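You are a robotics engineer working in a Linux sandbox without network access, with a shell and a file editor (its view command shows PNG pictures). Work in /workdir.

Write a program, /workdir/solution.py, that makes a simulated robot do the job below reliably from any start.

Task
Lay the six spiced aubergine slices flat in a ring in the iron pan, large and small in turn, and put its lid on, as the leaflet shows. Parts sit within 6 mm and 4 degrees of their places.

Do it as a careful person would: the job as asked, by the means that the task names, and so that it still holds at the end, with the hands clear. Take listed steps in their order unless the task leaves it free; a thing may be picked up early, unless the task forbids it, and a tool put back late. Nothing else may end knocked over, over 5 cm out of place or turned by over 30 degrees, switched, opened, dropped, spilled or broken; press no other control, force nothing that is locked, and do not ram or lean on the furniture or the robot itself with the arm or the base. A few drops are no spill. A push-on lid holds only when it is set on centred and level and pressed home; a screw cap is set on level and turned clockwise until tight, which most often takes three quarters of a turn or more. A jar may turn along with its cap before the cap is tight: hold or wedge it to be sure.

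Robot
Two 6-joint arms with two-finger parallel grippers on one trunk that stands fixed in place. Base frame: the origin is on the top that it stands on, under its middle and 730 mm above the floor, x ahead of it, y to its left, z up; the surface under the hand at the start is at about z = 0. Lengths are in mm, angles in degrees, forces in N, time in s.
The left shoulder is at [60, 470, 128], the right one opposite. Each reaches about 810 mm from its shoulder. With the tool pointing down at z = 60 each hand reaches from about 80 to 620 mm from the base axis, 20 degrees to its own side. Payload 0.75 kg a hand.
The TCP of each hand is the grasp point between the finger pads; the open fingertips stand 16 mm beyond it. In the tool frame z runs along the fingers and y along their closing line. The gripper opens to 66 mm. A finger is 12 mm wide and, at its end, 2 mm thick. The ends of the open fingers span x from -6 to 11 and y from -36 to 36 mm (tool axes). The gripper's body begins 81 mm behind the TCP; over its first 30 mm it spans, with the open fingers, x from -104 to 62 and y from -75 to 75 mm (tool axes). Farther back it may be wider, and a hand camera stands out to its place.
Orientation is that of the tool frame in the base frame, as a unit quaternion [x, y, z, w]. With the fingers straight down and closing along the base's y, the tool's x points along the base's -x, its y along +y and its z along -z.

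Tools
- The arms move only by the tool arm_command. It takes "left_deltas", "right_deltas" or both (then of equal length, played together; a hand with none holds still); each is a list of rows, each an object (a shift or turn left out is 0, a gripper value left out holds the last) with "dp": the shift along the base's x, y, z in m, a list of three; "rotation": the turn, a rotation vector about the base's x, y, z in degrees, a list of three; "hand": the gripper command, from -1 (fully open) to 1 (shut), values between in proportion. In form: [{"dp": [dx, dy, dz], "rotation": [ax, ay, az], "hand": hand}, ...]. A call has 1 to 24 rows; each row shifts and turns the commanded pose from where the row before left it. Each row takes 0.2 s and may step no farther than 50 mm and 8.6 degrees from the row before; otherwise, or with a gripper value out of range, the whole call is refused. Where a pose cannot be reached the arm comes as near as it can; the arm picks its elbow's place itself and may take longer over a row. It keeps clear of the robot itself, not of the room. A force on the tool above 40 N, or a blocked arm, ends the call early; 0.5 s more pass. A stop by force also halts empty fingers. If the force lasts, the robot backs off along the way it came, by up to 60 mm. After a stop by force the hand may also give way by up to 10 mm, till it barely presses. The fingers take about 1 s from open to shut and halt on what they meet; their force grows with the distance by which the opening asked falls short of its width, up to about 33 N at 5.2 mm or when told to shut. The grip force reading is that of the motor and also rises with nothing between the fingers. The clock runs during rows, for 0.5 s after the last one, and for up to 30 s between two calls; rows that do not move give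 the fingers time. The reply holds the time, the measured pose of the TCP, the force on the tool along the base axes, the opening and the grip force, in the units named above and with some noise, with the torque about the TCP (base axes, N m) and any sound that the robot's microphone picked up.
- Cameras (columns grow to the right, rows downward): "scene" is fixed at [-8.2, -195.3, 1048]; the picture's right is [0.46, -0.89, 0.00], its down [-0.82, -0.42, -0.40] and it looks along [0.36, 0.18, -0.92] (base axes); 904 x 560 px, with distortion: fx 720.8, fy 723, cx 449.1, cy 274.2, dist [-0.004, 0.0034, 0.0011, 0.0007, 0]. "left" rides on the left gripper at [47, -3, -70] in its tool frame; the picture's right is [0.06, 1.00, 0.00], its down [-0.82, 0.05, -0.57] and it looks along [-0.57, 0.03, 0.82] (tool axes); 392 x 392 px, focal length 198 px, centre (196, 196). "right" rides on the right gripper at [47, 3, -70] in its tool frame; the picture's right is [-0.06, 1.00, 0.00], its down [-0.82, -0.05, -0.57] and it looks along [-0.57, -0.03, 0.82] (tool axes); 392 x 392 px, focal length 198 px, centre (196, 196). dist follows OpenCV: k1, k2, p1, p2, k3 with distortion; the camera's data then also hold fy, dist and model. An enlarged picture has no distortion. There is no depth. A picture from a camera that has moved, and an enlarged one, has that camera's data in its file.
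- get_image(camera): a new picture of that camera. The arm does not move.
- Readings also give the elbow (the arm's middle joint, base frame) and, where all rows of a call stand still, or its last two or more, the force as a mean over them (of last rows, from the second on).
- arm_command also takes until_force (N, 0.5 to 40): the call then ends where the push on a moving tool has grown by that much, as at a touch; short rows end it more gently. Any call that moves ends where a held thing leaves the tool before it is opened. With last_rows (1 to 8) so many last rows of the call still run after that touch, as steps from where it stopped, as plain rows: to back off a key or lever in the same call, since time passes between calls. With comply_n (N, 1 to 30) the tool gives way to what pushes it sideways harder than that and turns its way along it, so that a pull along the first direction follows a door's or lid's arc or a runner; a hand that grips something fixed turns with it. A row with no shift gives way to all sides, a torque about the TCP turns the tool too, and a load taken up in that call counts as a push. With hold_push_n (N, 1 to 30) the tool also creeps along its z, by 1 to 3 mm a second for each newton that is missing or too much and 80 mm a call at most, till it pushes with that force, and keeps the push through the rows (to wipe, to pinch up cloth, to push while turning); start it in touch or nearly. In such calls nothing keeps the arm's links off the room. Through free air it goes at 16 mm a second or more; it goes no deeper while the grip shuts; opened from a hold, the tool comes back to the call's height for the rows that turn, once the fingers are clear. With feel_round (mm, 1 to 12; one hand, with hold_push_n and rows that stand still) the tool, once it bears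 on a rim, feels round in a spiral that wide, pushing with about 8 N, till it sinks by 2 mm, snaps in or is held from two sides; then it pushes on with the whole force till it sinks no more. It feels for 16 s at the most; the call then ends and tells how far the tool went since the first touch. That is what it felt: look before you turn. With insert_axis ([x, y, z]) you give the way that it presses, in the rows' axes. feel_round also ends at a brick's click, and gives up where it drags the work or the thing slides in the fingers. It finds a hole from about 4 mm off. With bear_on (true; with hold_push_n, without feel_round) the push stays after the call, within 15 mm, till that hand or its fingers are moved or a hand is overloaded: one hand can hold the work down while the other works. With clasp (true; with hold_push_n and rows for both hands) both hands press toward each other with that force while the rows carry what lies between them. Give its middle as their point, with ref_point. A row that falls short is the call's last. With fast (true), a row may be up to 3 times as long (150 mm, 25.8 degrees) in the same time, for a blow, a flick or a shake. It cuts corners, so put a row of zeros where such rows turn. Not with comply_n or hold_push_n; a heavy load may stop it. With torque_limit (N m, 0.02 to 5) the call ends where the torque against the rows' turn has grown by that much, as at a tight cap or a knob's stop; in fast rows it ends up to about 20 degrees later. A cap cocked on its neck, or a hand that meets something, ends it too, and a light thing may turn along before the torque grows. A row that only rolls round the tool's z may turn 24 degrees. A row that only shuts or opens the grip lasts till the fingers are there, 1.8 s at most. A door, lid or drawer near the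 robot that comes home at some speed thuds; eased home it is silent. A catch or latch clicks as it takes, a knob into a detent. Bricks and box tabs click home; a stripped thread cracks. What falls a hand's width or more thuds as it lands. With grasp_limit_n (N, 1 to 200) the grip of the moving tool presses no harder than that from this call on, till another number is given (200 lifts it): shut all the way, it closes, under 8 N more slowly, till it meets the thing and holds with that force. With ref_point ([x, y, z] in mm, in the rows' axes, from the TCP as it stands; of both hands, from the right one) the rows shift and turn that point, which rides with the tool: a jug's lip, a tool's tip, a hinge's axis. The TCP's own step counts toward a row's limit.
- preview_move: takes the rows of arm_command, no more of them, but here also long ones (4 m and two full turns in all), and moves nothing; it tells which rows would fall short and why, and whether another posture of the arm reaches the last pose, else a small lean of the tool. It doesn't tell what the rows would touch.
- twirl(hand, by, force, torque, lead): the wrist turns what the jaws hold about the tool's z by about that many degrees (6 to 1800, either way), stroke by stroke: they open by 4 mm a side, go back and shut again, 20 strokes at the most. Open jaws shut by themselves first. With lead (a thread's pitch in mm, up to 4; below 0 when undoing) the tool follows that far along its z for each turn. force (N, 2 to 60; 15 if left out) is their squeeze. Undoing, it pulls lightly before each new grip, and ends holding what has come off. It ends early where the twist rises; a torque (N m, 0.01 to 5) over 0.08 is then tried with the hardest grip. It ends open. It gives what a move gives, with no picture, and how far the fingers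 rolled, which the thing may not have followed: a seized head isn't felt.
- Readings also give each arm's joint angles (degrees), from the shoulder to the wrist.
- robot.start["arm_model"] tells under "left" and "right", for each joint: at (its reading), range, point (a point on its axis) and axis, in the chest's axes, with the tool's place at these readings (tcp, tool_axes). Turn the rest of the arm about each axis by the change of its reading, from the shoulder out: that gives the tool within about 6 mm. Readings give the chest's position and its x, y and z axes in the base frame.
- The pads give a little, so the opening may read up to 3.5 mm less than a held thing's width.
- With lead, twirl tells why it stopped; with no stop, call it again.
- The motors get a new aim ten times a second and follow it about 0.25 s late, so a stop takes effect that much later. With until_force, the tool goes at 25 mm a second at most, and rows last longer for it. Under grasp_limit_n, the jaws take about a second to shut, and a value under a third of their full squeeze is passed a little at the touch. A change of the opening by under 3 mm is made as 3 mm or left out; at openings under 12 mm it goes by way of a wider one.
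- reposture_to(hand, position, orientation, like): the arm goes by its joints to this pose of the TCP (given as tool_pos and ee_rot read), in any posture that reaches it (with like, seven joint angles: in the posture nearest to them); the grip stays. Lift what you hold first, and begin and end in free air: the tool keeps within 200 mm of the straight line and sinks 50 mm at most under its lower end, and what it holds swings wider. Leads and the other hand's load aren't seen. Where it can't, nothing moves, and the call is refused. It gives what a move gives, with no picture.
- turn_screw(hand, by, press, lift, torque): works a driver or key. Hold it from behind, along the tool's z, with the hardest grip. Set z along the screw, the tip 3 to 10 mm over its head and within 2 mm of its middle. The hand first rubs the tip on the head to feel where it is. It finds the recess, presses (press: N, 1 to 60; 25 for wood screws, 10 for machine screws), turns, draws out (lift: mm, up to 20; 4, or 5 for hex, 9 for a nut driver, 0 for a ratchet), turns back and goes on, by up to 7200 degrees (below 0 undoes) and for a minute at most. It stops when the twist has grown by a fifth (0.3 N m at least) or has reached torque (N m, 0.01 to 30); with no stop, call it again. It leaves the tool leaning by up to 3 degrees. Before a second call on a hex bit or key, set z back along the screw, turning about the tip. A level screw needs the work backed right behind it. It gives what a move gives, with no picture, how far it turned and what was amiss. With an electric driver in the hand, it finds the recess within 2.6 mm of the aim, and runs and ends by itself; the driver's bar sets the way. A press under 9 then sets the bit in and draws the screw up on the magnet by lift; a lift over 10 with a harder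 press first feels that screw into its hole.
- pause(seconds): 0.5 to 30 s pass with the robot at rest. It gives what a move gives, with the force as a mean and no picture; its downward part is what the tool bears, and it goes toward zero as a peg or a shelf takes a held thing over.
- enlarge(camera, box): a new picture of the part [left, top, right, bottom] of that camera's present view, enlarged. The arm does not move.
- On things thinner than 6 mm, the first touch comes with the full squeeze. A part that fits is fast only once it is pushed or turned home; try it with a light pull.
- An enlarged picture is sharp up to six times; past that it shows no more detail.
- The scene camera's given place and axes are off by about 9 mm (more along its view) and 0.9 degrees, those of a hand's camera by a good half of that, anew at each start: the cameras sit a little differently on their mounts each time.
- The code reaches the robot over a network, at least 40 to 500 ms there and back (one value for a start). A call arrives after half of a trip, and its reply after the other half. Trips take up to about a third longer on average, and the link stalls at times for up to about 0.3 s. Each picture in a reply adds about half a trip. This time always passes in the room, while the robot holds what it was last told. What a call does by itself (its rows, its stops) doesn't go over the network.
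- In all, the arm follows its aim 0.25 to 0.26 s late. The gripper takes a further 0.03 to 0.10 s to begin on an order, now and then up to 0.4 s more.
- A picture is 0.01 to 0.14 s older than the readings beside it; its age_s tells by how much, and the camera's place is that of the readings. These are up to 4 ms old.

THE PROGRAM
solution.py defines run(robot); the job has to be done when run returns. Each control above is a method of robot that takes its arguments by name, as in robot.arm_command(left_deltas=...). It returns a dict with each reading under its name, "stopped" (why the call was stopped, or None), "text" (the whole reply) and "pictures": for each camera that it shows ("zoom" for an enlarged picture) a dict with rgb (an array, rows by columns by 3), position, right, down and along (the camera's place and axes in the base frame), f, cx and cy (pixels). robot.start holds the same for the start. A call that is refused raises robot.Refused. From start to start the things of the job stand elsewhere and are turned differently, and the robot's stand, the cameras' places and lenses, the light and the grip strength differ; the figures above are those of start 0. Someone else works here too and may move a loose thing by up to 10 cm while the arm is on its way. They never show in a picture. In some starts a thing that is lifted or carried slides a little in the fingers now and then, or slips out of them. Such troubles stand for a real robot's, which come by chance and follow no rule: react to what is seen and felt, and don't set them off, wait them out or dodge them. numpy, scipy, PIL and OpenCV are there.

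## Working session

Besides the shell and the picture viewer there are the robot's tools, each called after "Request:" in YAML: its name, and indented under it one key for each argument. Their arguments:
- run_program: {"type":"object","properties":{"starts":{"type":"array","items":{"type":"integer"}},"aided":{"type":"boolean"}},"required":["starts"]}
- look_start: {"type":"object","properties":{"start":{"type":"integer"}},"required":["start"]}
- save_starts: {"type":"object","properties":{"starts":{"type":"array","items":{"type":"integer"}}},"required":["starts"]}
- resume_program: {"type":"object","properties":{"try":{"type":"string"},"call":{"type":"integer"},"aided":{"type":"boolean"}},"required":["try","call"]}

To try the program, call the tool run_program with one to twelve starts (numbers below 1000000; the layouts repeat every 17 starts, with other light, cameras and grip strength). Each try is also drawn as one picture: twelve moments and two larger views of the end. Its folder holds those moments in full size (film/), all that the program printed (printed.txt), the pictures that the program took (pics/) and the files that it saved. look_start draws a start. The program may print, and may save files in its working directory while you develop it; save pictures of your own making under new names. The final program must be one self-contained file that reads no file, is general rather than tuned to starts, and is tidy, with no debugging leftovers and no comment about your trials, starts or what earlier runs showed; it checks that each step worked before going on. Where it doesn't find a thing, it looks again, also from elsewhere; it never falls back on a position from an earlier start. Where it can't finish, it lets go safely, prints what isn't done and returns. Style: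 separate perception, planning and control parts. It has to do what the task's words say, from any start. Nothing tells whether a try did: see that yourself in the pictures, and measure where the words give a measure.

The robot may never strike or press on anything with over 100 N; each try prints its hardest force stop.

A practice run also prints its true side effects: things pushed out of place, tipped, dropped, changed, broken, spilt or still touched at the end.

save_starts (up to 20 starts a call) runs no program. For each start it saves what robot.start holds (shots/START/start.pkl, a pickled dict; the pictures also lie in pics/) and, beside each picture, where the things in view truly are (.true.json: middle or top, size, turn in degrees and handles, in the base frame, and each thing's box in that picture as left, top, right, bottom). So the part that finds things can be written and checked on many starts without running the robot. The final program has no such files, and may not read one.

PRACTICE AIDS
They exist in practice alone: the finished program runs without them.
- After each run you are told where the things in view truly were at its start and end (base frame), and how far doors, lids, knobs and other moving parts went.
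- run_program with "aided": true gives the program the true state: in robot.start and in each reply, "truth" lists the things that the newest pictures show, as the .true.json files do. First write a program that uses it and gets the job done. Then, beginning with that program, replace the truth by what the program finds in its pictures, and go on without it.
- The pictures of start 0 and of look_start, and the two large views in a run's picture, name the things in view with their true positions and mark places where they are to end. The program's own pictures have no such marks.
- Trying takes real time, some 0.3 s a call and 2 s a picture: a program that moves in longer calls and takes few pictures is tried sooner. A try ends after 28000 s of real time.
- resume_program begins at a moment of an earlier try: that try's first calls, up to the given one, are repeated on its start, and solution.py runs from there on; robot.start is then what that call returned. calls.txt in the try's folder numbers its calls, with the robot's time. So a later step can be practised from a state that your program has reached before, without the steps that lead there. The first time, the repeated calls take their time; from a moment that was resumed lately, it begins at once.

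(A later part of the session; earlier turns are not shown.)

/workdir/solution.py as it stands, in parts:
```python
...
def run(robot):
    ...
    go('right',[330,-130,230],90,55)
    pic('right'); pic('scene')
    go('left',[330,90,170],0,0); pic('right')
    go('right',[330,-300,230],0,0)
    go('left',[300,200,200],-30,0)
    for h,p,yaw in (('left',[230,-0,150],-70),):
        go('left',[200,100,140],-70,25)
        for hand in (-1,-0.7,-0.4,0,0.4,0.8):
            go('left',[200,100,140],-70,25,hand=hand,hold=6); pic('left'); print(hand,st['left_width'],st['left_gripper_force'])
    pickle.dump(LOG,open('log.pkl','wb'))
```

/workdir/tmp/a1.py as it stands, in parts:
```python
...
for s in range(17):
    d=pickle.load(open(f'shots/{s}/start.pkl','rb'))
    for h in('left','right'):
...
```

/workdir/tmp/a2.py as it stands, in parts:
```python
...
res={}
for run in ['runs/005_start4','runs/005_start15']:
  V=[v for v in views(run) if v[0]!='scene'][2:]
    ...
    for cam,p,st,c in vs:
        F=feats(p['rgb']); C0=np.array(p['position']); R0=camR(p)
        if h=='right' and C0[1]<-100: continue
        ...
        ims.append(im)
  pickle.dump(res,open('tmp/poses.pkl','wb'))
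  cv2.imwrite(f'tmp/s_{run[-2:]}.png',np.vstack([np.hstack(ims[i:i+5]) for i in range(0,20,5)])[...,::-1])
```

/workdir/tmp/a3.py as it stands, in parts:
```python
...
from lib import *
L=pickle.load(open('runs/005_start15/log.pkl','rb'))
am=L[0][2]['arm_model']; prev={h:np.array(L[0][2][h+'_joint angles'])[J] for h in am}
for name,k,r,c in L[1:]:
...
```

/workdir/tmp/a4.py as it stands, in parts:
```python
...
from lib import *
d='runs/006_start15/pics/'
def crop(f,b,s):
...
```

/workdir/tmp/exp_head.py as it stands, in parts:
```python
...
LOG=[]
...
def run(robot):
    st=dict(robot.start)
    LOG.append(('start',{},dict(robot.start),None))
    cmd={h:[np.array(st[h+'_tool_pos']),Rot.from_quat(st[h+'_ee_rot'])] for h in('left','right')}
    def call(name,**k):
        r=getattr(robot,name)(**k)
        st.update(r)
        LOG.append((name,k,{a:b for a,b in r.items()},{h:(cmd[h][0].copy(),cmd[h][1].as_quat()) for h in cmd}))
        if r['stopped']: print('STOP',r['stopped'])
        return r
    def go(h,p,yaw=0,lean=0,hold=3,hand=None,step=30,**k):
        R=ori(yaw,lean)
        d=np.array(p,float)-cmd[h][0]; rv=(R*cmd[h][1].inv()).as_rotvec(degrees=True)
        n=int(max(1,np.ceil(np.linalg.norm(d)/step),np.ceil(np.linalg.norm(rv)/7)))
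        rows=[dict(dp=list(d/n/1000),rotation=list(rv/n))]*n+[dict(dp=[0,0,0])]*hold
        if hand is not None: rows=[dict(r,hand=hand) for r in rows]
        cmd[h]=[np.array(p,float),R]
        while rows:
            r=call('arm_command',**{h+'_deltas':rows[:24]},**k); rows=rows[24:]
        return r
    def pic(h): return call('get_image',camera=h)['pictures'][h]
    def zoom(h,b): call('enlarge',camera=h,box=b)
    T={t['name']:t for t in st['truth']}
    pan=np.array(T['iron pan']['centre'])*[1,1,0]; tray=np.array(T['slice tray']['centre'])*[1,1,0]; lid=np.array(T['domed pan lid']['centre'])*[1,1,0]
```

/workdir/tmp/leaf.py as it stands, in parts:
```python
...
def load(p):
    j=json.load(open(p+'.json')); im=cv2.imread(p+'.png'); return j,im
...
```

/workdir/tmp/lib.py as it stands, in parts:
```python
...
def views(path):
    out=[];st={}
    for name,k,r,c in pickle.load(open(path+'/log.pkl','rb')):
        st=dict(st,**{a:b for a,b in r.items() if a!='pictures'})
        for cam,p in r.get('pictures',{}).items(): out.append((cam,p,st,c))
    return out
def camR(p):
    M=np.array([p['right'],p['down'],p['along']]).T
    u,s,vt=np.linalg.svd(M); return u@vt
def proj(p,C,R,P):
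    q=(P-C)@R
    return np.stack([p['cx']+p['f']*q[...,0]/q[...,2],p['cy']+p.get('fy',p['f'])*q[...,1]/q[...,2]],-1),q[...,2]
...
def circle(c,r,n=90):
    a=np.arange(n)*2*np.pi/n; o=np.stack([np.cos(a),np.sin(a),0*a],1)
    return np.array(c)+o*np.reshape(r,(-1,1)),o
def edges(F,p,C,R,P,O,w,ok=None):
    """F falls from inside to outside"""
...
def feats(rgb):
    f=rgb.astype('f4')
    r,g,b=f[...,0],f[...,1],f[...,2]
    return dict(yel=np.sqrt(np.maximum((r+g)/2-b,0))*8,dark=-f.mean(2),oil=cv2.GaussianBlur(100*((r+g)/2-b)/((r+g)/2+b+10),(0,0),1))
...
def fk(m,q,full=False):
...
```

View /workdir/tmp/s.png

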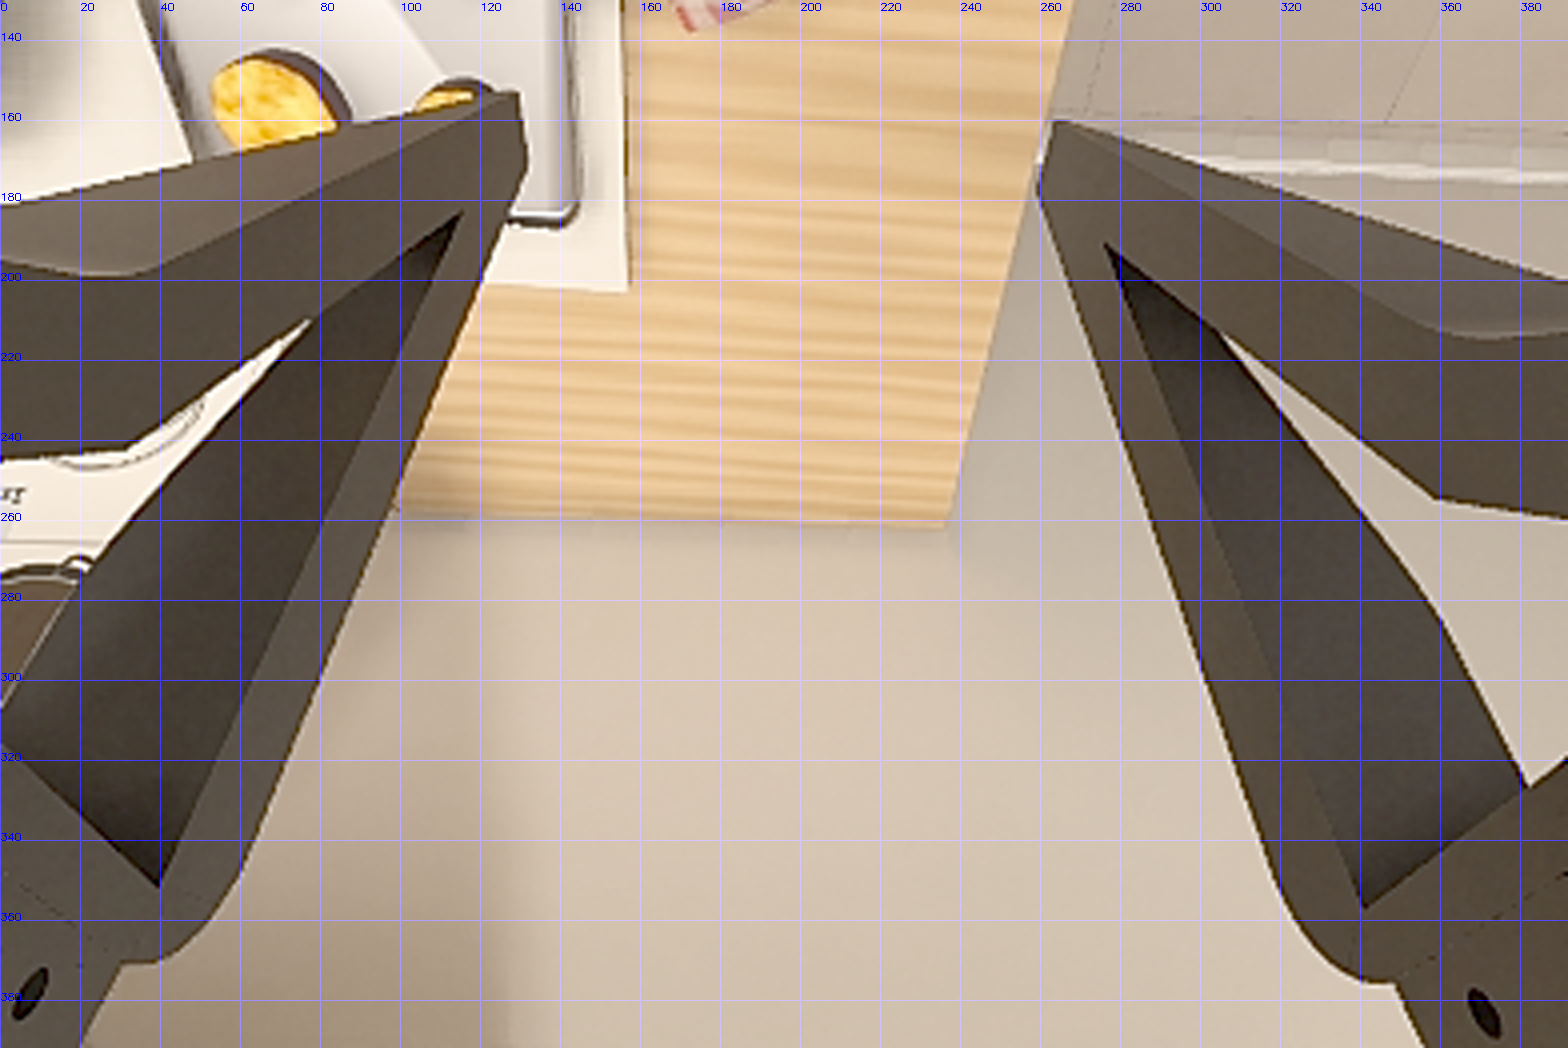

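```bash
cd /workdir; cat > tmp/a6.py <<'E'
import sys; sys.path.insert(0,'tmp')
from lib import *
from scipy.sparse import lil_matrix
# groups: (start,hand) -> list of (pic,width)
G={}
def mount(p,st,h):
    Rt=Rot.from_quat(st[h+'_ee_rot']).as_matrix(); t=np.array(st[h+'_tool_pos'])
    return Rt.T@(p['position']-t),Rt.T@camR(p)
for s in range(17):
    d=pickle.load(open(f'shots/{s}/start.pkl','rb'))
    for h in('left','right'): G[s,h]=[mount(d['pictures'][h],d,h),[(d['pictures'][h],d[h+'_width'])]]
for run,s in(('runs/005_start4',4),('runs/005_start15',15),('runs/006_start15',15)):
    ms=[]
    for cam,p,st,c in views(run):
        if cam=='left':
            ms.append(mount(p,st,cam)[0])
            if 15<st['left_width']<60: G[s,cam][1].append((p,st['left_width']))
    print(run,ms[0],np.mean(ms[1:],0),np.std(ms[1:],0))
keys=list(G)
# model: half-opening-relative y
M0=np.array([[19,17,-25],[5.5,2,14],[5,0,16],[-4,0,16],[-4.5,0,14.5],[-22,1,-38.]])
def pts(M,w,sg):
    out=[];T=[]
    for (a,b),n,lo,hi in(((0,1),24,0.1,0.98),((2,3),5,0.25,0.75),((4,5),24,0.05,0.9)):
        t=np.linspace(lo,hi,n)[:,None]; out.append(M[a]*(1-t)+M[b]*t); T.append(np.repeat([M[b]-M[a]],n,0))
    P=np.vstack(out); T=np.vstack(T)
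    return (P+[0,w/2,0])*[1,sg,1],T*[1,sg,1]
def pose(m,x): return m[0]+x[:3],m[1]@Rot.from_rotvec(x[3:],degrees=True).as_matrix()
def meas(p,C,R,M,w,W):
    F=np.log(p['rgb'].astype('f4').mean(2)+25); out=[]
    for sg in(-1,1):
        P,T=pts(M,w,sg); uv=proj(p,C,R,P)[0]; t=proj(p,C,R,P+T*.01)[0]-uv
        n=np.stack([t[:,1],-t[:,0]],1)*-sg; n/=np.linalg.norm(n,axis=1)[:,None]
        s=np.arange(-W-2,W+2.01,.5); S=uv[:,None]+s[None,:,None]*n[:,None]
        good=(S.min((1,2))>1)&(S.max((1,2))<391)
        v=map_coordinates(p['rgb'].astype('f4').mean(2),[S[...,1]-.5,S[...,0]-.5],order=1,mode='nearest')
        g=gaussian_filter1d(v,1.6,axis=1,order=1)[:,4:-4]*2
        g2=g/(v[:,4:-4]+10)
        k=np.clip(g.argmax(1),1,g.shape[1]-2); i=np.arange(len(k)); a,b,c=g[i,k-1],g[i,k],g[i,k+1]
        d=s[4:-4][k]+.5*np.clip(.5*(a-c)/np.minimum(a-2*b+c,-1e-9),-1,1)
        out.append((uv+d[:,None]*n,n,good&(b>4)))
    return [np.concatenate(o) for o in zip(*out)]
X=np.zeros((len(keys),6)); M=M0.copy()
for it,W in enumerate((22,14,8,5,3,3)):
    D=[[meas(p,*pose(G[k][0],X[i]),M,w,W) for p,w in G[k][1]] for i,k in enumerate(keys)]
    def res(z,split=False):
        M=z[:18].reshape(6,3); X=z[18:].reshape(-1,6); r=[]
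        for i,k in enumerate(keys):
            C,R=pose(G[k][0],X[i]); ri=[]
            for (p,w),(m,n,ok) in zip(G[k][1],D[i]):
                P=np.vstack([pts(M,w,sg)[0] for sg in(-1,1)])
                e=((proj(p,C,R,P)[0]-m)*n).sum(1)[ok]; c=W/5
                ri.append(np.sign(e)*c*np.sqrt(np.log1p((e/c)**2))/0.7)
            ri.append(X[i]/[3,3,3,.35,.35,.35]); r.append(np.concatenate(ri))
        r.append(((M-M0)/np.array([[9,9,.01],[9,9,.01],[9,2,.01],[9,2,.01],[9,9,.01],[9,9,.01]])).ravel())
        return r if split else np.concatenate(r)
    z=np.r_[M.ravel(),X.ravel()]; rs=res(z,True); S=lil_matrix((sum(map(len,rs)),len(z))); o=0
    for i,r in enumerate(rs):
        S[o:o+len(r),:18]=1
        if i<len(keys): S[o:o+len(r),18+6*i:24+6*i]=1
        o+=len(r)
    r=least_squares(res,z,jac_sparsity=S,x_scale='jac',max_nfev=25,tr_options=dict(atol=1e-10,btol=1e-10)); M=r.x[:18].reshape(6,3); X=r.x[18:].reshape(-1,6)
    print(W,np.median(abs(r.fun))*.7,r.cost)
print(M); print(X.mean(0),X.std(0)); print(X[:12])
print([round(float(np.median(abs(r))*.7),2) for r in res(r.x,True)])
pickle.dump((M,dict(zip(keys,X))),open('tmp/fing.pkl','wb'))
E
time python3 tmp/a6.py
```

```text
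runs/005_start4 [ 47.11  -3.44 -69.38] [ 47.11  -3.25 -69.38] [0.21 0.17 0.13]
runs/005_start15 [ 47.75  -2.48 -69.17] [ 47.56  -2.52 -69.39] [0.19 0.26 0.27]
runs/006_start15 [ 47.75  -2.48 -69.17] [ 47.73  -2.81 -69.58] [0.33 0.22 0.27]
22 0.28323971138107945 18950.445729708154
14 0.14479257457109196 7332.804509501199
8 0.10994208877946106 2180.2844791854673
5 0.09979907018335768 795.7662679240425
3 0.09255153490583314 309.5229935050948
3 0.08976571017533766 298.7697768242475
[[ 16.68  19.98 -25.  ]
 [  8.73   3.09  14.  ]
 [  5.09  -0.2   16.  ]
 [ -4.44  -0.46  16.  ]
 [ -2.21   0.21  14.5 ]
 [-21.11   5.39 -38.  ]]
[-0.01  1.03 -1.22 -0.03  0.02  0.  ] [4.71 3.55 4.21 0.26 0.3  0.28]
[[ 3.87  0.1   3.05 -0.09  0.48 -0.28]
 [ 0.58  6.43 -3.59  0.07 -0.1   0.22]
 [-0.25  0.86  0.86 -0.42  0.36  0.11]
 [-0.45  1.17 -6.74 -0.43 -0.22 -0.54]
 [-3.16 -1.89 -5.52 -0.25  0.43  0.28]
 [-3.26 -4.14  2.71 -0.15 -0.39 -0.08]
 [ 0.1  -1.   -5.24  0.21  0.22  0.15]
 [ 7.19  5.92 -9.08  0.06 -0.28 -0.46]
 [-1.83 -1.74  4.35  0.54  0.28  0.14]
 [ 2.32  4.3  -3.21 -0.25 -0.06  0.06]
 [ 3.74  6.68 -6.38  0.36  0.02  0.21]
 [ 7.1   4.59 -7.07  0.19 -0.16 -0.24]]
[0.12, 0.07, 0.08, 0.07, 0.11, 0.09, 0.11, 0.1, 0.14, 0.07, 0.09, 0.08, 0.12, 0.09, 0.08, 0.06, 0.08, 0.08, 0.12, 0.06, 0.11, 0.09, 0.1, 0.08, 0.08, 0.12, 0.09, 0.15, 0.08, 0.07, 0.08, 0.09, 0.07, 0.09, 0.05]
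real	0m41.447s
user	0m41.118s
sys	0m0.269s
```

```bash
cd /workdir; python3 - <<'E'
s=open('tmp/a6.py').read()
s=s.replace("r.append(((M-M0)/np.array([[9,9,.01],[9,9,.01],[9,2,.01],[9,2,.01],[9,9,.01],[9,9,.01]])).ravel())",
"r.append(np.r_[((M-M0)/np.array([[9,9,.01],[9,9,.01],[9,.05,.01],[9,.05,.01],[9,9,.01],[9,9,.01]])).ravel(),(M[1]-M[2])[0]/.05,((M[1]-M[2])[1]-1.7)/.5,(M[4]-M[3])[:2]/.1])")
s=s.replace("[5.5,2,14],[5,0,16],[-4,0,16],[-4.5,0,14.5]","[5,2,16],[5,0,16],[-4,0,16],[-4,0,16]").replace("24,0.1,0.98","24,0.1,0.95").replace("X[i]/[3,3,3,","X[i]/[4,4,4,")
open('tmp/a6.py','w').write(s)
E
python3 tmp/a6.py | tail -24 | head -12
cat > tmp/a7.py <<'E'
import sys; sys.path.insert(0,'tmp')
from lib import *
M,XM=pickle.load(open('tmp/fing.pkl','rb'))
SL=[(263,297,0),(263,213,1),(351,213,0),(439,297,1),(439,213,0),(351,297,1)]
def fmask(p,C,R,w):
    m=np.zeros((392,392),'u1')
    for sg in(-1,1):
        P=(np.array([M[0]+(M[0]-M[1])*.3,M[1],M[2],M[3],M[5],[-22,20,-50],[10,40,-40]])+[0,w/2,0])*[1,sg,1]
        cv2.fillPoly(m,[proj(p,C,R,P)[0].round().astype(int)],1)
    return cv2.dilate(m,np.ones((9,9)))==0
def handle(zh,C,L=152.5,hw=30):
    P=[];O=[]
    for e in(-1,1):
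        for c,t in [((y*e,sx*hw),(1,0,0)) for sx in(-1,1) for y in np.linspace(127,139,4)]+[((L*e,x),(0,1,0)) for x in np.linspace(-16,16,5)]:
            c=np.array([356+c[0],c[1],zh]); n=np.cross(t,c-C); n/=np.linalg.norm(n)
            for s in(-1,1): P.append(c+4*s*n); O.append(np.cross(t,[0,0,1])*np.sign(np.cross(t,[0,0,1])@n*s))
    return np.array(P),np.array(O,float)
def model(g,C):
    return [(circle([x,y,34],g[k],36),'yel',4,1) for x,y,k in SL]+[(circle([356,0,g[2]],122.5,120),'dark',6,0),(circle([356,0,g[3]],g[4],120),'oil',1.5,0),(handle(g[5],C,g[6],g[7]),'dark',6,0)]
g=np.array([27,21.3,62,18,100,57,152.5,30])
D=[];keys=[]
for run,s in(('runs/005_start4',4),('runs/005_start15',15),('runs/006_start15',15)):
    V=views(run); am=V[0][2]['arm_model']
    for cam,p,st,c in V[3:]:
        if cam not in('left','right') or st[cam+'_width']<65: continue
        if cam=='right' and (p['position'][1]<-100 or run[5:8]=='006'): continue
        h=cam; Rt=Rot.from_quat(st[h+'_ee_rot']).as_matrix(); t=np.array(st[h+'_tool_pos']); x=XM[s,h]
        Cm=Rt.T@(p['position']-t)+x[:3]; Rm=Rt.T@camR(p)@Rot.from_rotvec(x[3:],degrees=True).as_matrix()
        q=np.array(st[h+'_joint angles'])[J]; _,_,ax,pt=fk(am[h],q,True)
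        if (s,h) not in keys: keys.append((s,h))
        D.append(dict(k=keys.index((s,h)),p=p,t=t,Rt=Rt,Cm=Cm,Rm=Rm,ax=ax,pt=pt,q=q,F=feats(p['rgb']),ok=fmask(p,Cm,Rm,66),h=h,s=s))
def tool(d,dq,j):
    t,R=d['t'],d['Rt']
    for i in range(5,-1,-1):
        Q=Rot.from_rotvec(d['ax'][i]*dq[i],degrees=True).as_matrix(); t=d['pt'][i]+Q@(t-d['pt'][i]); R=Q@R
    return t+j[:3],Rot.from_rotvec(j[3:],degrees=True).as_matrix()@R
def dqs(d,th):
    dq=th[:6].copy(); w=d['pt'][4]
    dq[1]+=th[6]*(np.hypot(*(w-d['pt'][1])[:2])/500-.8); dq[2]+=th[7]*(np.hypot(*(w-d['pt'][2])[:2])/300-.9)
    return dq
def pose(d,th,j):
    t,R=tool(d,dqs(d,th),j); return t+R@d['Cm'],R@d['Rm']
from scipy.sparse import lil_matrix
TH=np.zeros((len(keys),8)); JT=np.zeros((len(D),6)); TH[0,:6]=[0,0,0,-5,4,0]
PO=pickle.load(open('tmp/poses.pkl','rb'))
for k,run,n in((0,'runs/005_start4',[0,1,2,3,4,5,6,9]),(2,'runs/005_start15',range(9))):
    ds=[d for d in D if d['k']==k]
    def f(th): return np.concatenate([np.r_[pose(ds[i],th,np.zeros(6))[0]-PO[run][i][1],3*Rot.from_matrix(pose(ds[i],th,np.zeros(6))[1]@PO[run][i][2].T).as_rotvec(degrees=True)] for i in n]+[th])
    TH[k]=least_squares(f,np.zeros(8)).x
print(TH)
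for W,sj in((16,.3),(10,.5),(6,1),(4,1),(3,1)):
    for i,d in enumerate(D):
        C,R=pose(d,TH[d['k']],JT[i]); d['C']=C; d['m']=[]
        for (P,O),f,th,lump in model(g,C):
            m,n,s=edges(d['F'][f],d['p'],C,R,P,O,min(W,4) if len(P)==52 else W,d['ok']); sg=np.hypot(1.2,lump*1.2*197/np.linalg.norm(P-C,axis=1))
            d['m'].append((m,n,(s>th)/sg))
    def res(z,split=False):
        g=z[:8]; TH=z[8:8+8*len(keys)].reshape(-1,8); JT=z[8+8*len(keys):].reshape(-1,6); out=[]
        for i,d in enumerate(D):
            C,R=pose(d,TH[d['k']],JT[i]); r=[]
            for ((P,O),f,th,lump),(m,n,w) in zip(model(g,d['C']),d['m']):
                e=(((proj(d['p'],C,R,P)[0]-m)*n).sum(1)*w)[w>0]; c=W/5
                r.append(np.sign(e)*c*np.sqrt(np.log1p((e/c)**2)))
            r.append(JT[i]/np.array([2,2,2,.6,.6,.6])/sj); out.append(np.concatenate(r))
        out.append(np.r_[(TH/3).ravel(),(g[2]-62)/.5])
        return out if split else np.concatenate(out)
    z=np.r_[g,TH.ravel(),JT.ravel()]
    def jac(z):
        r0=res(z,True); off=np.r_[0,np.cumsum([len(r) for r in r0])]; Jm=np.zeros((off[-1],len(z))); f0=np.concatenate(r0); nb=8+8*len(keys)
        for a in range(nb):
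            zz=z.copy(); zz[a]+=1e-4; Jm[:,a]=(res(zz)-f0)/1e-4
        for a in range(6):
            zz=z.copy(); zz[nb+a::6]+=1e-4; dd=(res(zz)-f0)/1e-4
            for i in range(len(D)): Jm[off[i]:off[i+1],nb+6*i+a]=dd[off[i]:off[i+1]]
        return Jm
    r=least_squares(res,z,jac,max_nfev=5,x_scale='jac'); z=r.x
    g=z[:8]; TH=z[8:8+8*len(keys)].reshape(-1,8); JT=z[8+8*len(keys):].reshape(-1,6); print(W,r.cost,g)
print(keys);print(TH)
for i,d in enumerate(D): print(d['s'],d['h'][0],d['t'].round(),JT[i].round(1),len(res(z,True)[i]) if 0 else '',d['q'].round())
ims=[]
for i,d in enumerate(D[:24]):
    C,R=pose(d,TH[d['k']],JT[i]); im=d['p']['rgb'].copy(); im[~d['ok']]//=2
    for (P,O),*_ in model(g,C):
        uv,zz=proj(d['p'],C,R,P)
        for u in uv[zz>10]: cv2.circle(im,(int(u[0]),int(u[1])),0,(0,255,255),-1)
    ims.append(im)
cv2.imwrite('tmp/s.png',np.vstack([np.hstack(ims[i:i+4]) for i in range(6,18,4)])[...,::-1])
E
time python3 tmp/a7.py
```

```text
8 0.0997913157354151 1392.1633418852214
5 0.0906214115691372 550.7365997567962
3 0.08768852533500315 283.18298189836275
3 0.08689419357480004 281.63967087780304
[[ 16.48  19.54 -25.  ]
 [  8.03   2.01  16.  ]
 [  8.03  -0.    16.  ]
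 [ -1.68  -0.02  16.  ]
 [ -1.68   0.01  16.  ]
 [-21.1    5.34 -38.  ]]
[-0.05  1.17 -2.19 -0.02  0.02  0.03] [4.58 3.37 4.85 0.28 0.31 0.4 ]
[[ 3.71  0.16  2.69 -0.13  0.45 -0.3 ]
[[ 0.63  2.07 -2.34 -5.25  3.82  4.21 -2.25 -0.04]
 [ 0.    0.    0.    0.    0.    0.    0.    0.  ]
 [-0.44 -0.13 -0.14  0.31  0.71 -2.34 -1.08  0.15]
 [ 0.    0.    0.    0.    0.    0.    0.    0.  ]]
16 5238.676605158106 [ 27.3   21.47  60.8   15.44  98.55  53.25 152.19  30.12]
10 1979.7573240663185 [ 27.39  21.56  60.8   15.26  98.72  53.7  152.06  30.05]
6 897.1048426781072 [ 27.4   21.57  60.78  15.25  98.72  53.78 152.05  29.95]
4 621.0475420383077 [ 27.41  21.58  60.72  15.18  98.73  53.72 152.13  29.92]
3 469.74067590583167 [ 27.42  21.58  60.73  15.19  98.73  53.67 152.19  29.91]
[(4, 'left'), (4, 'right'), (15, 'left'), (15, 'right')]
[[ 0.78  2.72 -2.98 -5.4   4.95  4.52  0.01 -5.71]
 [ 0.   -0.43  0.36  0.75 -0.45  0.12  0.28  0.56]
 [-0.32  0.11 -0.26  0.22  0.88 -2.2  -0.08 -0.  ]
 [ 0.93 -0.4   0.18 -0.74 -1.54  0.99  0.23  0.77]]
4 l [349. 259. 228.] [-0.1 -2.2 -3.7  0.2 -0.  -0. ]  [36. -0. 90. -0. 90. 36.]
4 l [292. 257. 148.] [ 0.1  1.3 -3.6 -0.  -0.  -0.1]  [ 43.  -6. 112.  -0.  74.  43.]
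4 l [261. 293.  99.] [ 0.7  1.2 -2.5 -0.1 -0.4 -0.2]  [ 41. -11. 128.  -0.  63.  42.]
4 l [263. 294.  64.] [ 2.5  0.  -0.1 -0.6 -0.8 -0.1]  [ 41.  -8. 132.  -0.  55.  41.]
4 l [349. 217.  97.] [ 0.1 -0.6  0.7 -0.3 -0.5 -0. ]  [ 41.  10. 104.  -0.  67.  42.]
4 l [351. 215.  62.] [ 1.1 -1.4  3.1 -0.5 -0.6  0. ]  [ 41.  13. 106.  -0.  60.  42.]
4 l [347. 254. 153.] [-0.2 -0.5 -2.1 -0.2 -0.3 -0.1]  [ 37.   3. 101.  -0.  78.  77.]
4 l [349. 254. 156.] [-0.8 -0.1 -2.2 -0.2  0.1 -0.1]  [ 36.   2. 101.   0.  77.  -4.]
4 l [298.   6. 235.] [-1.6  3.4 -9.1  1.7  1.3 -0. ]  [ 63.  46.  15.  -0. 119.  62.]
4 l [298.   6. 154.] [ 0.7 -0.   2.4 -0.2 -0.1 -0.1]  [63. 37. 50. -1. 95. 62.]
4 l [300.  40.  96.] [ 0.6  2.2  1.8 -0.3 -0.1 -0.2]  [61. 30. 72. -1. 80. 60.]
4 l [300.  39.  59.] [ 0.3  1.6  2.9 -0.5 -0.   0.2]  [61. 31. 77. -1. 71. 60.]
4 l [298.  43.  92.] [ 0.6  2.1  1.7 -0.3 -0.1 -0.2]  [61. 30. 72. -1. 79. 60.]
4 l [410.  41. 103.] [ 0.9 -3.4  3.8 -0.3 -0.3 -0. ]  [51. 45. 43. -0. 92. 50.]
4 l [412.  39.  57.] [ 0.7 -2.9  3.9 -0.2 -0.4 -0. ]  [51. 46. 51. -0. 83. 50.]
4 l [356.  10.  87.] [ 1.1 -2.   2.7 -0.2 -0.1 -0.1]  [57. 45. 47. -1. 90. 56.]
4 l [357. -26. 105.] [ -4.2   6.2 -11.6   1.9   1.5   0.1]  [ 59.  59.  16.  -0. 105.  58.]
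4 l [352. -20.  80.] [-2.6  1.2  2.4 -0.1  0.1  0.5]  [ 59.  61.  18.   0. 106.  19.]
4 l [356. 100.  99.] [ 1.4  1.3  0.3  0.2 -0.1  0.5]  [51. 26. 78.  0. 77. 10.]
4 l [359.  38. 192.] [ 0.6 -2.2  4.1 -0.3 -0.2  0.2]  [ 55.  39.  38.   1. 104.  -5.]
4 r [301. -10. 236.] [-1.   1.   0.5 -0.1 -0.2 -0. ]  [ 63.  46.  16.  -1. 119.  61.]
4 r [358.  -8. 166.] [ 0.3 -0.1 -0.3  0.1  0.  -0.1]  [ 58.  48.  27.  -1. 106.  56.]
4 r [358.  -9. 155.] [ 0.5 -1.  -0.1  0.1  0.1  0.1]  [ 57.  47.  30.  -0. 104.  17.]
15 l [349. 258. 226.] [-0.4 -1.3 -0.1  0.3 -0.4  0.1]  [36.  0. 90. -0. 90. 37.]
15 l [292. 256. 148.] [ 0.9  0.5  0.2 -0.   0.2 -0. ]  [ 43.  -6. 112.  -0.  74.  43.]
15 l [263. 294. 100.] [ 0.5  0.4  0.3  0.   0.1 -0. ]  [ 41. -11. 128.  -0.  64.  41.]
15 l [264. 295.  64.] [ 0.5  0.6 -0.3  0.1  0.1 -0. ]  [ 41.  -8. 132.  -0.  55.  41.]
15 l [349. 218.  97.] [ 0.5 -0.1  0.1 -0.1  0.  -0.1]  [ 41.  10. 104.  -0.  68.  41.]
15 l [351. 216.  62.] [ 0.3  0.1 -0.1 -0.1  0.  -0.1]  [ 41.  13. 106.  -0.  61.  42.]
15 l [348. 256. 152.] [ 0.6 -0.5  0.4 -0.2 -0.1 -0.1]  [ 37.   3. 102.  -1.  78.  77.]
15 l [349. 255. 155.] [ 0.9  0.3 -0.   0.   0.1  0.1]  [ 36.   2. 101.   0.  77.  -3.]
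15 l [298.   7. 233.] [-1.2  1.   1.3 -0.3 -0.2 -0. ]  [ 63.  47.  15.  -1. 119.  61.]
15 l [298.   7. 153.] [-0.4  0.   0.5 -0.1  0.   0. ]  [63. 37. 50. -1. 95. 62.]
15 l [299.  40.  95.] [-0.7  0.3 -0.3 -0.1 -0.1  0.1]  [61. 30. 71. -1. 80. 60.]
15 l [300.  39.  58.] [-0.7  0.6 -0.7 -0.   0.1 -0. ]  [61. 32. 76. -1. 72. 60.]
15 l [298.  42.  91.] [-0.7  0.4 -0.3 -0.  -0.1  0.1]  [61. 31. 72. -1. 80. 60.]
15 l [410.  41. 102.] [ 0.5 -0.5 -0.1 -0.2  0.1 -0.1]  [51. 46. 43. -1. 92. 50.]
15 l [412.  39.  56.] [-0.3 -0.6 -0.6 -0.   0.2  0.1]  [51. 46. 50. -1. 83. 50.]
15 l [356.  10.  86.] [ 0.  -0.5 -0.2 -0.  -0.   0.1]  [58. 45. 47. -1. 90. 56.]
15 l [356. -26. 101.] [-0.   0.  -0.3 -0.1  0.2  0.2]  [ 59.  60.  15.  -0. 106.  58.]
15 l [355. -27.  88.] [ 0.5 -0.1 -0.5  0.1  0.2 -0.1]  [ 59.  60.  18.   0. 104.  18.]
15 l [355. 101.  98.] [ 0.6  1.1 -0.5 -0.   0.  -0.2]  [51. 26. 78.  0. 77. 10.]
15 l [356.  37. 192.] [ 1.3  0.9  1.2 -0.1  0.1 -0.1]  [ 56.  39.  38.   0. 104.  -5.]
15 r [300.  -9. 235.] [-0.3  1.3  0.7 -0.1 -0.1  0. ]  [ 63.  47.  14.  -1. 120.  61.]
15 r [357.  -8. 168.] [-0.3 -0.8 -0.1  0.1 -0.1 -0.1]  [ 58.  47.  28.  -1. 105.  56.]
15 r [356.  -7. 159.] [ 0.5 -0.3 -0.3 -0.   0.1  0. ]  [ 58.  47.  29.  -0. 104.  16.]
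15 l [311. 299. 112.] [ 0.6  0.2  0.4  0.   0.1 -0. ]  [ 30.   2. 111.   7.  79.  28.]
15 l [395. 217. 106.] [-0.4 -0.4 -0.   0.2 -0.3 -0.1]  [33. 24. 82.  8. 88. 32.]
15 l [311. 214. 105.] [-0.   0.1 -0.1  0.2 -0.  -0. ]  [ 40.  12. 100.   9.  81.  38.]
15 l [394. 299. 108.] [ 0.5 -0.6 -0.1 -0.1 -0.1  0. ]  [24. 16. 93.  6. 85. 23.]
15 l [201. 102. 137.] [-1.2  1.3  0.   0.2  0.2  0.2]  [ 69.  -5. 117.   1.  44.  -1.]
real	4m10.626s
user	4m18.789s
sys	0m0.812s
```

```bash
cd /workdir; cat > tmp/a8.py <<'E'
import sys; sys.path.insert(0,'tmp')
src=open('tmp/a7.py').read()
exec(src[:src.index('from scipy.sparse')])
g=np.array([27.42,21.58,60.73,15.19,98.73,53.67,152.19,29.91])
TH=np.array([[0.78,2.72,-2.98,-5.4,4.95,4.52,0.01,-5.71],[0,-0.43,0.36,0.75,-0.45,0.12,0.28,0.56],[-0.32,0.11,-0.26,0.22,0.88,-2.2,-0.08,0],[0.93,-0.4,0.18,-0.74,-1.54,0.99,0.23,0.77]])
qp=None
for d in D:
    if d['k']!=0: continue
    th=TH[d['k']].copy(); dq0=dqs(d,th); x=dq0.copy()
    def ps(x):
        t,R=tool(d,x,np.zeros(6)); return t+R@d['Cm'],R@d['Rm']
    for W in(16,10,6,4,3):
        C,R=ps(x); PP=[];MM=[];NN=[];WW=[]
        for (P,O),f,t_,lump in model(g,C):
            m,n,s=edges(d['F'][f],d['p'],C,R,P,O,min(W,4) if len(P)==52 else W,d['ok']); k=s>t_
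            PP.append(P[k]);MM.append(m[k]);NN.append(n[k]);WW.append(1/np.hypot(1.2,lump*1.2*197/np.linalg.norm(P-C,axis=1))[k])
        P,m,n=map(np.vstack,(PP,MM,NN)); w=np.concatenate(WW)
        r=least_squares(lambda x:np.r_[((proj(d['p'],*ps(x),P)[0]-m)*n).sum(1)*w,(x-dq0)/3],x,loss='cauchy',f_scale=W/4); x=r.x
    sd=np.sqrt(np.diag(np.linalg.inv(r.jac.T@r.jac)))
    print(d['q'].round(),'move',(d['q']-qp).round() if qp is not None else '','err',x.round(1),'sd',sd.round(1),len(P)); qp=d['q']
E
python3 tmp/a8.py
```

```text
[36. -0. 90. -0. 90. 36.] move  err [ 1.6  3.5 -3.8 -5.9  5.   5.3] sd [0.4 0.8 1.  0.4 0.8 0.5] 197
[ 43.  -6. 112.  -0.  74.  43.] move [  6.  -6.  22.   0. -16.   7.] err [ 0.6  2.6 -2.3 -5.4  3.9  4.3] sd [0.4 0.4 0.5 0.4 0.5 0.6] 193
[ 41. -11. 128.  -0.  63.  42.] move [ -1.  -5.  16.   0. -11.  -1.] err [ 0.5  2.5 -2.1 -5.6  3.6  4.2] sd [0.4 0.3 0.3 0.3 0.5 0.6] 152
[ 41.  -8. 132.  -0.  55.  41.] move [-0.  3.  4. -0. -8. -0.] err [ 0.4  2.4 -2.1 -5.5  3.6  4.1] sd [0.3 0.2 0.2 0.3 0.3 0.5] 136
[ 41.  10. 104.  -0.  67.  42.] move [  0.  17. -29.   0.  12.   0.] err [ 0.9  2.3 -2.6 -5.6  4.2  4.7] sd [0.3 0.4 0.5 0.4 0.5 0.5] 147
[ 41.  13. 106.  -0.  60.  42.] move [ 0.  3.  3.  0. -7.  0.] err [ 0.8  2.1 -2.7 -5.3  4.5  4.5] sd [0.2 0.3 0.4 0.4 0.5 0.5] 116
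[ 37.   3. 101.  -0.  78.  77.] move [ -4. -10.  -5.  -0.  17.  35.] err [ 1.   2.5 -2.6 -5.6  4.   4.7] sd [0.4 0.4 0.5 0.5 0.5 0.5] 159
[ 36.   2. 101.   0.  77.  -4.] move [ -1.  -0.   0.   1.  -0. -80.] err [ 0.7  2.6 -2.8 -5.2  4.3  4.4] sd [0.3 0.2 0.3 0.3 0.3 0.5] 226
[ 63.  46.  15.  -0. 119.  62.] move [ 26.  44. -86.  -1.  41.  65.] err [ 0.7  0.6  3.5 -4.9  2.9  4.8] sd [0.2 1.  2.  0.2 1.1 0.1] 367
[63. 37. 50. -1. 95. 62.] move [  0. -10.  34.  -0. -24.   0.] err [ 0.6  2.6 -3.8 -5.3  5.1  4.2] sd [0.2 0.3 0.5 0.2 0.3 0.2] 233
[61. 30. 72. -1. 80. 60.] move [ -2.  -6.  22.   0. -16.  -2.] err [ 0.5  2.  -2.6 -5.2  4.4  4. ] sd [0.2 0.2 0.4 0.3 0.4 0.3] 146
[61. 31. 77. -1. 71. 60.] move [ 0.  1.  5.  0. -8.  0.] err [ 0.5  1.9 -2.5 -5.2  4.4  3.5] sd [0.1 0.2 0.3 0.2 0.3 0.5] 128
[61. 30. 72. -1. 79. 60.] move [-0. -1. -4.  0.  8.  0.] err [ 0.5  2.  -2.6 -5.2  4.4  4. ] sd [0.2 0.2 0.4 0.3 0.4 0.3] 142
[51. 45. 43. -0. 92. 50.] move [-10.  15. -29.   0.  12. -10.] err [ 1.   3.1 -5.1 -5.6  5.5  4.6] sd [0.2 0.9 1.7 0.3 1.2 0.2] 96
[51. 46. 51. -0. 83. 50.] move [ 0.  1.  7.  0. -9. -0.] err [ 1.   2.9 -4.6 -5.6  5.4  4.7] sd [0.4 0.5 0.9 0.8 0.8 0.7] 62
[57. 45. 47. -1. 90. 56.] move [ 6. -1. -4. -0.  7.  6.] err [ 0.8  3.2 -5.  -5.4  5.7  4.3] sd [0.2 0.8 1.4 0.3 1.1 0.5] 98
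[ 59.  59.  16.  -0. 105.  58.] move [  2.  14. -31.   0.  14.   2.] err [  8.    4.8   4.8 -17.    4.5 -39.8] sd [0.2 2.6 5.1 0.6 2.8 0.8] 29
[ 59.  61.  18.   0. 106.  19.] move [  0.   2.   2.   1.   1. -39.] err [ 0.9  2.3 -3.  -5.2  5.2  5.6] sd [0.1 1.3 2.5 0.2 1.3 0.3] 110
[51. 26. 78.  0. 77. 10.] move [ -8. -35.  60.   0. -29.  -8.] err [  0.8   8.2 -13.9  -4.5  13.4   8. ] sd [0.6 0.7 1.7 1.  1.7 1.1] 58
[ 55.  39.  38.   1. 104.  -5.] move [  4.  13. -40.   1.  27. -16.] err [ 0.9  3.7 -6.1 -5.4  6.3  4.7] sd [0.2 0.7 1.3 0.2 0.8 0.2] 240
```

```bash
cd /workdir; cat tmp/exp_head.py > solution.py; cat >> solution.py <<'E'
    p=robot.start['pictures']['scene']
    def px(P):
        d=np.array(P)-p['position']; z=d@p['along']; return np.array([p['cx']+p['f']*(d@p['right'])/z,p['cy']+p['fy']*(d@p['down'])/z]),p['f']/z
    u,s=px(lid+[0,0,35]); zoom('scene',[int(v) for v in np.r_[u-s*np.array([150,100]),u+s*np.array([150,100])]])
    go('right',[lid[0]-60,lid[1],200]); pic('right')
    T={t['name']:t for t in st['truth']}; lid=np.array(T['domed pan lid']['centre'])*[1,1,0]; print(lid)
    go('right',[lid[0]-60,lid[1]-40,150],30,20); pic('right')
    T={t['name']:t for t in st['truth']}; lid=np.array(T['domed pan lid']['centre'])*[1,1,0]; print(lid)
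    go('right',[lid[0]-30,lid[1]-30,110],45,20); pic('right')
    go('right',[lid[0],lid[1],130],45,0); pic('right')
    go('right',[lid[0]+20,lid[1]+20,170],45,0); pic('right')
    go('right',[lid[0]-80,lid[1]-20,100],15,40); pic('right'); zoom('right',[100,10,300,210])
    go('right',[lid[0]-60,lid[1],200])
    pickle.dump(LOG,open('log.pkl','wb'))
E
```

```text
(no output)
```

Request:
run_program:
  starts: [2,5]
  aided: true

```text
start 2: the program ran to its end; ended at 17 s after 15 calls; force stops 0; side effects: none; picture: runs/007_start2/film.png
truly, at the start (base frame, mm): iron pan middle [349.0, 14.0, 37.0], turned -90.0 degrees; large spiced slice middle [256.0, 311.0, 25.0], turned -90.0 degrees; small spiced slice middle [257.0, 227.0, 25.0], turned -20.0 degrees; large spiced slice middle [345.0, 228.0, 25.0], turned 50.0 degrees; small spiced slice middle [432.0, 311.0, 25.0], turned 120.0 degrees; large spiced slice middle [432.0, 227.0, 25.0], turned -170.0 degrees; small spiced slice middle [344.0, 311.0, 25.0], turned -100.0 degrees; domed pan lid middle [349.0, -352.0, 43.0], turned 66.0 degrees; red towel middle [271.0, 478.0, 25.0], its own corners [[364.0, 406.0, 1.0], [257.0, 498.0, 1.0], [221.0, 412.0, 1.0], [352.0, 522.0, 1.0]], 21% lying open; slice tray middle [344.0, 269.0, 18.0], turned -90.0 degrees
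truly, at the end (base frame, mm): iron pan middle [349.0, 14.0, 37.0], turned -90.0 degrees; large spiced slice middle [256.0, 311.0, 25.0], turned -90.0 degrees; small spiced slice middle [257.0, 227.0, 25.0], turned -20.0 degrees; large spiced slice middle [345.0, 228.0, 25.0], turned 50.0 degrees; small spiced slice middle [432.0, 311.0, 25.0], turned 120.0 degrees; large spiced slice middle [432.0, 227.0, 25.0], turned -170.0 degrees; small spiced slice middle [344.0, 311.0, 25.0], turned -100.0 degrees; domed pan lid middle [349.0, -352.0, 43.0], turned 66.0 degrees; red towel middle [271.0, 478.0, 25.0], its own corners [[364.0, 406.0, 1.0], [257.0, 498.0, 1.0], [221.0, 412.0, 1.0], [352.0, 522.0, 1.0]], 21% lying open; slice tray middle [344.0, 269.0, 18.0], turned -90.0 degrees; white styling board middle [344.0, -6.0, 6.0], turned -90.0 degrees
[ 349. -352.    0.]
[ 349. -352.    0.]

start 5: the program ran to its end; ended at 24 s after 15 calls; force stops 0; side effects: none; picture: runs/007_start5/film.png
truly, at the start (base frame, mm): iron pan middle [336.0, 13.0, 37.0], turned -89.0 degrees; large spiced slice middle [239.0, 308.0, 25.0], turned -89.0 degrees; small spiced slice middle [240.0, 224.0, 25.0], turned -19.0 degrees; large spiced slice middle [328.0, 226.0, 25.0], turned 51.0 degrees; small spiced slice middle [414.0, 311.0, 25.0], turned 121.0 degrees; large spiced slice middle [416.0, 227.0, 25.0], turned -169.0 degrees; small spiced slice middle [327.0, 310.0, 25.0], turned -99.0 degrees; domed pan lid middle [344.0, -324.0, 43.0], turned 84.0 degrees; red towel middle [271.0, 478.0, 25.0], its own corners [[364.0, 406.0, 1.0], [257.0, 498.0, 1.0], [221.0, 412.0, 1.0], [352.0, 522.0, 1.0]], 21% lying open; slice tray middle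 [327.0, 268.0, 18.0], turned -89.0 degrees
truly, at the end (base frame, mm): iron pan middle [336.0, 13.0, 37.0], turned -89.0 degrees; large spiced slice middle [239.0, 308.0, 25.0], turned -89.0 degrees; small spiced slice middle [240.0, 224.0, 25.0], turned -19.0 degrees; large spiced slice middle [328.0, 226.0, 25.0], turned 51.0 degrees; small spiced slice middle [414.0, 311.0, 25.0], turned 121.0 degrees; large spiced slice middle [416.0, 227.0, 25.0], turned -169.0 degrees; small spiced slice middle [327.0, 310.0, 25.0], turned -99.0 degrees; domed pan lid middle [344.0, -324.0, 43.0], turned 84.0 degrees; red towel middle [271.0, 478.0, 25.0], its own corners [[364.0, 406.0, 1.0], [257.0, 498.0, 1.0], [221.0, 412.0, 1.0], [352.0, 522.0, 1.0]], 21% lying open; slice tray middle [327.0, 268.0, 18.0], turned -89.0 degrees; white styling board middle [332.0, -7.0, 6.0], turned -89.0 degrees
[ 344. -324.    0.]
[ 344. -324.    0.]
STOP stopped in row 10 (right hand): the arm was blocked (upper arm on something outside); the commanded pose is now the measured one
```

```bash
cd /workdir; ls runs/007*/pics/*.png | tr '\n' ' '; python3 - <<'E'
import cv2,glob,numpy as np
rows=[]
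for d in sorted(glob.glob('runs/007*')):
    f=sorted(glob.glob(d+'/pics/*zoom.png'))
    rows.append(np.hstack([cv2.imread(f[0]),cv2.resize(cv2.imread(f[1]),(564,564),interpolation=cv2.INTER_CUBIC)]))
cv2.imwrite('tmp/s.png',np.vstack(rows))
E
```

```text
runs/007_start2/pics/000_left.png runs/007_start2/pics/000_right.png runs/007_start2/pics/000_scene.png runs/007_start2/pics/001_zoom.png runs/007_start2/pics/003_right.png runs/007_start2/pics/006_right.png runs/007_start2/pics/008_right.png runs/007_start2/pics/010_right.png runs/007_start2/pics/013_right.png runs/007_start2/pics/015_right.png runs/007_start2/pics/016_zoom.png runs/007_start5/pics/000_left.png runs/007_start5/pics/000_right.png runs/007_start5/pics/000_scene.png runs/007_start5/pics/001_zoom.png runs/007_start5/pics/003_right.png runs/007_start5/pics/006_right.png runs/007_start5/pics/008_right.png runs/007_start5/pics/011_right.png runs/007_start5/pics/013_right.png runs/007_start5/pics/016_right.png runs/007_start5/pics/017_zoom.png 
```

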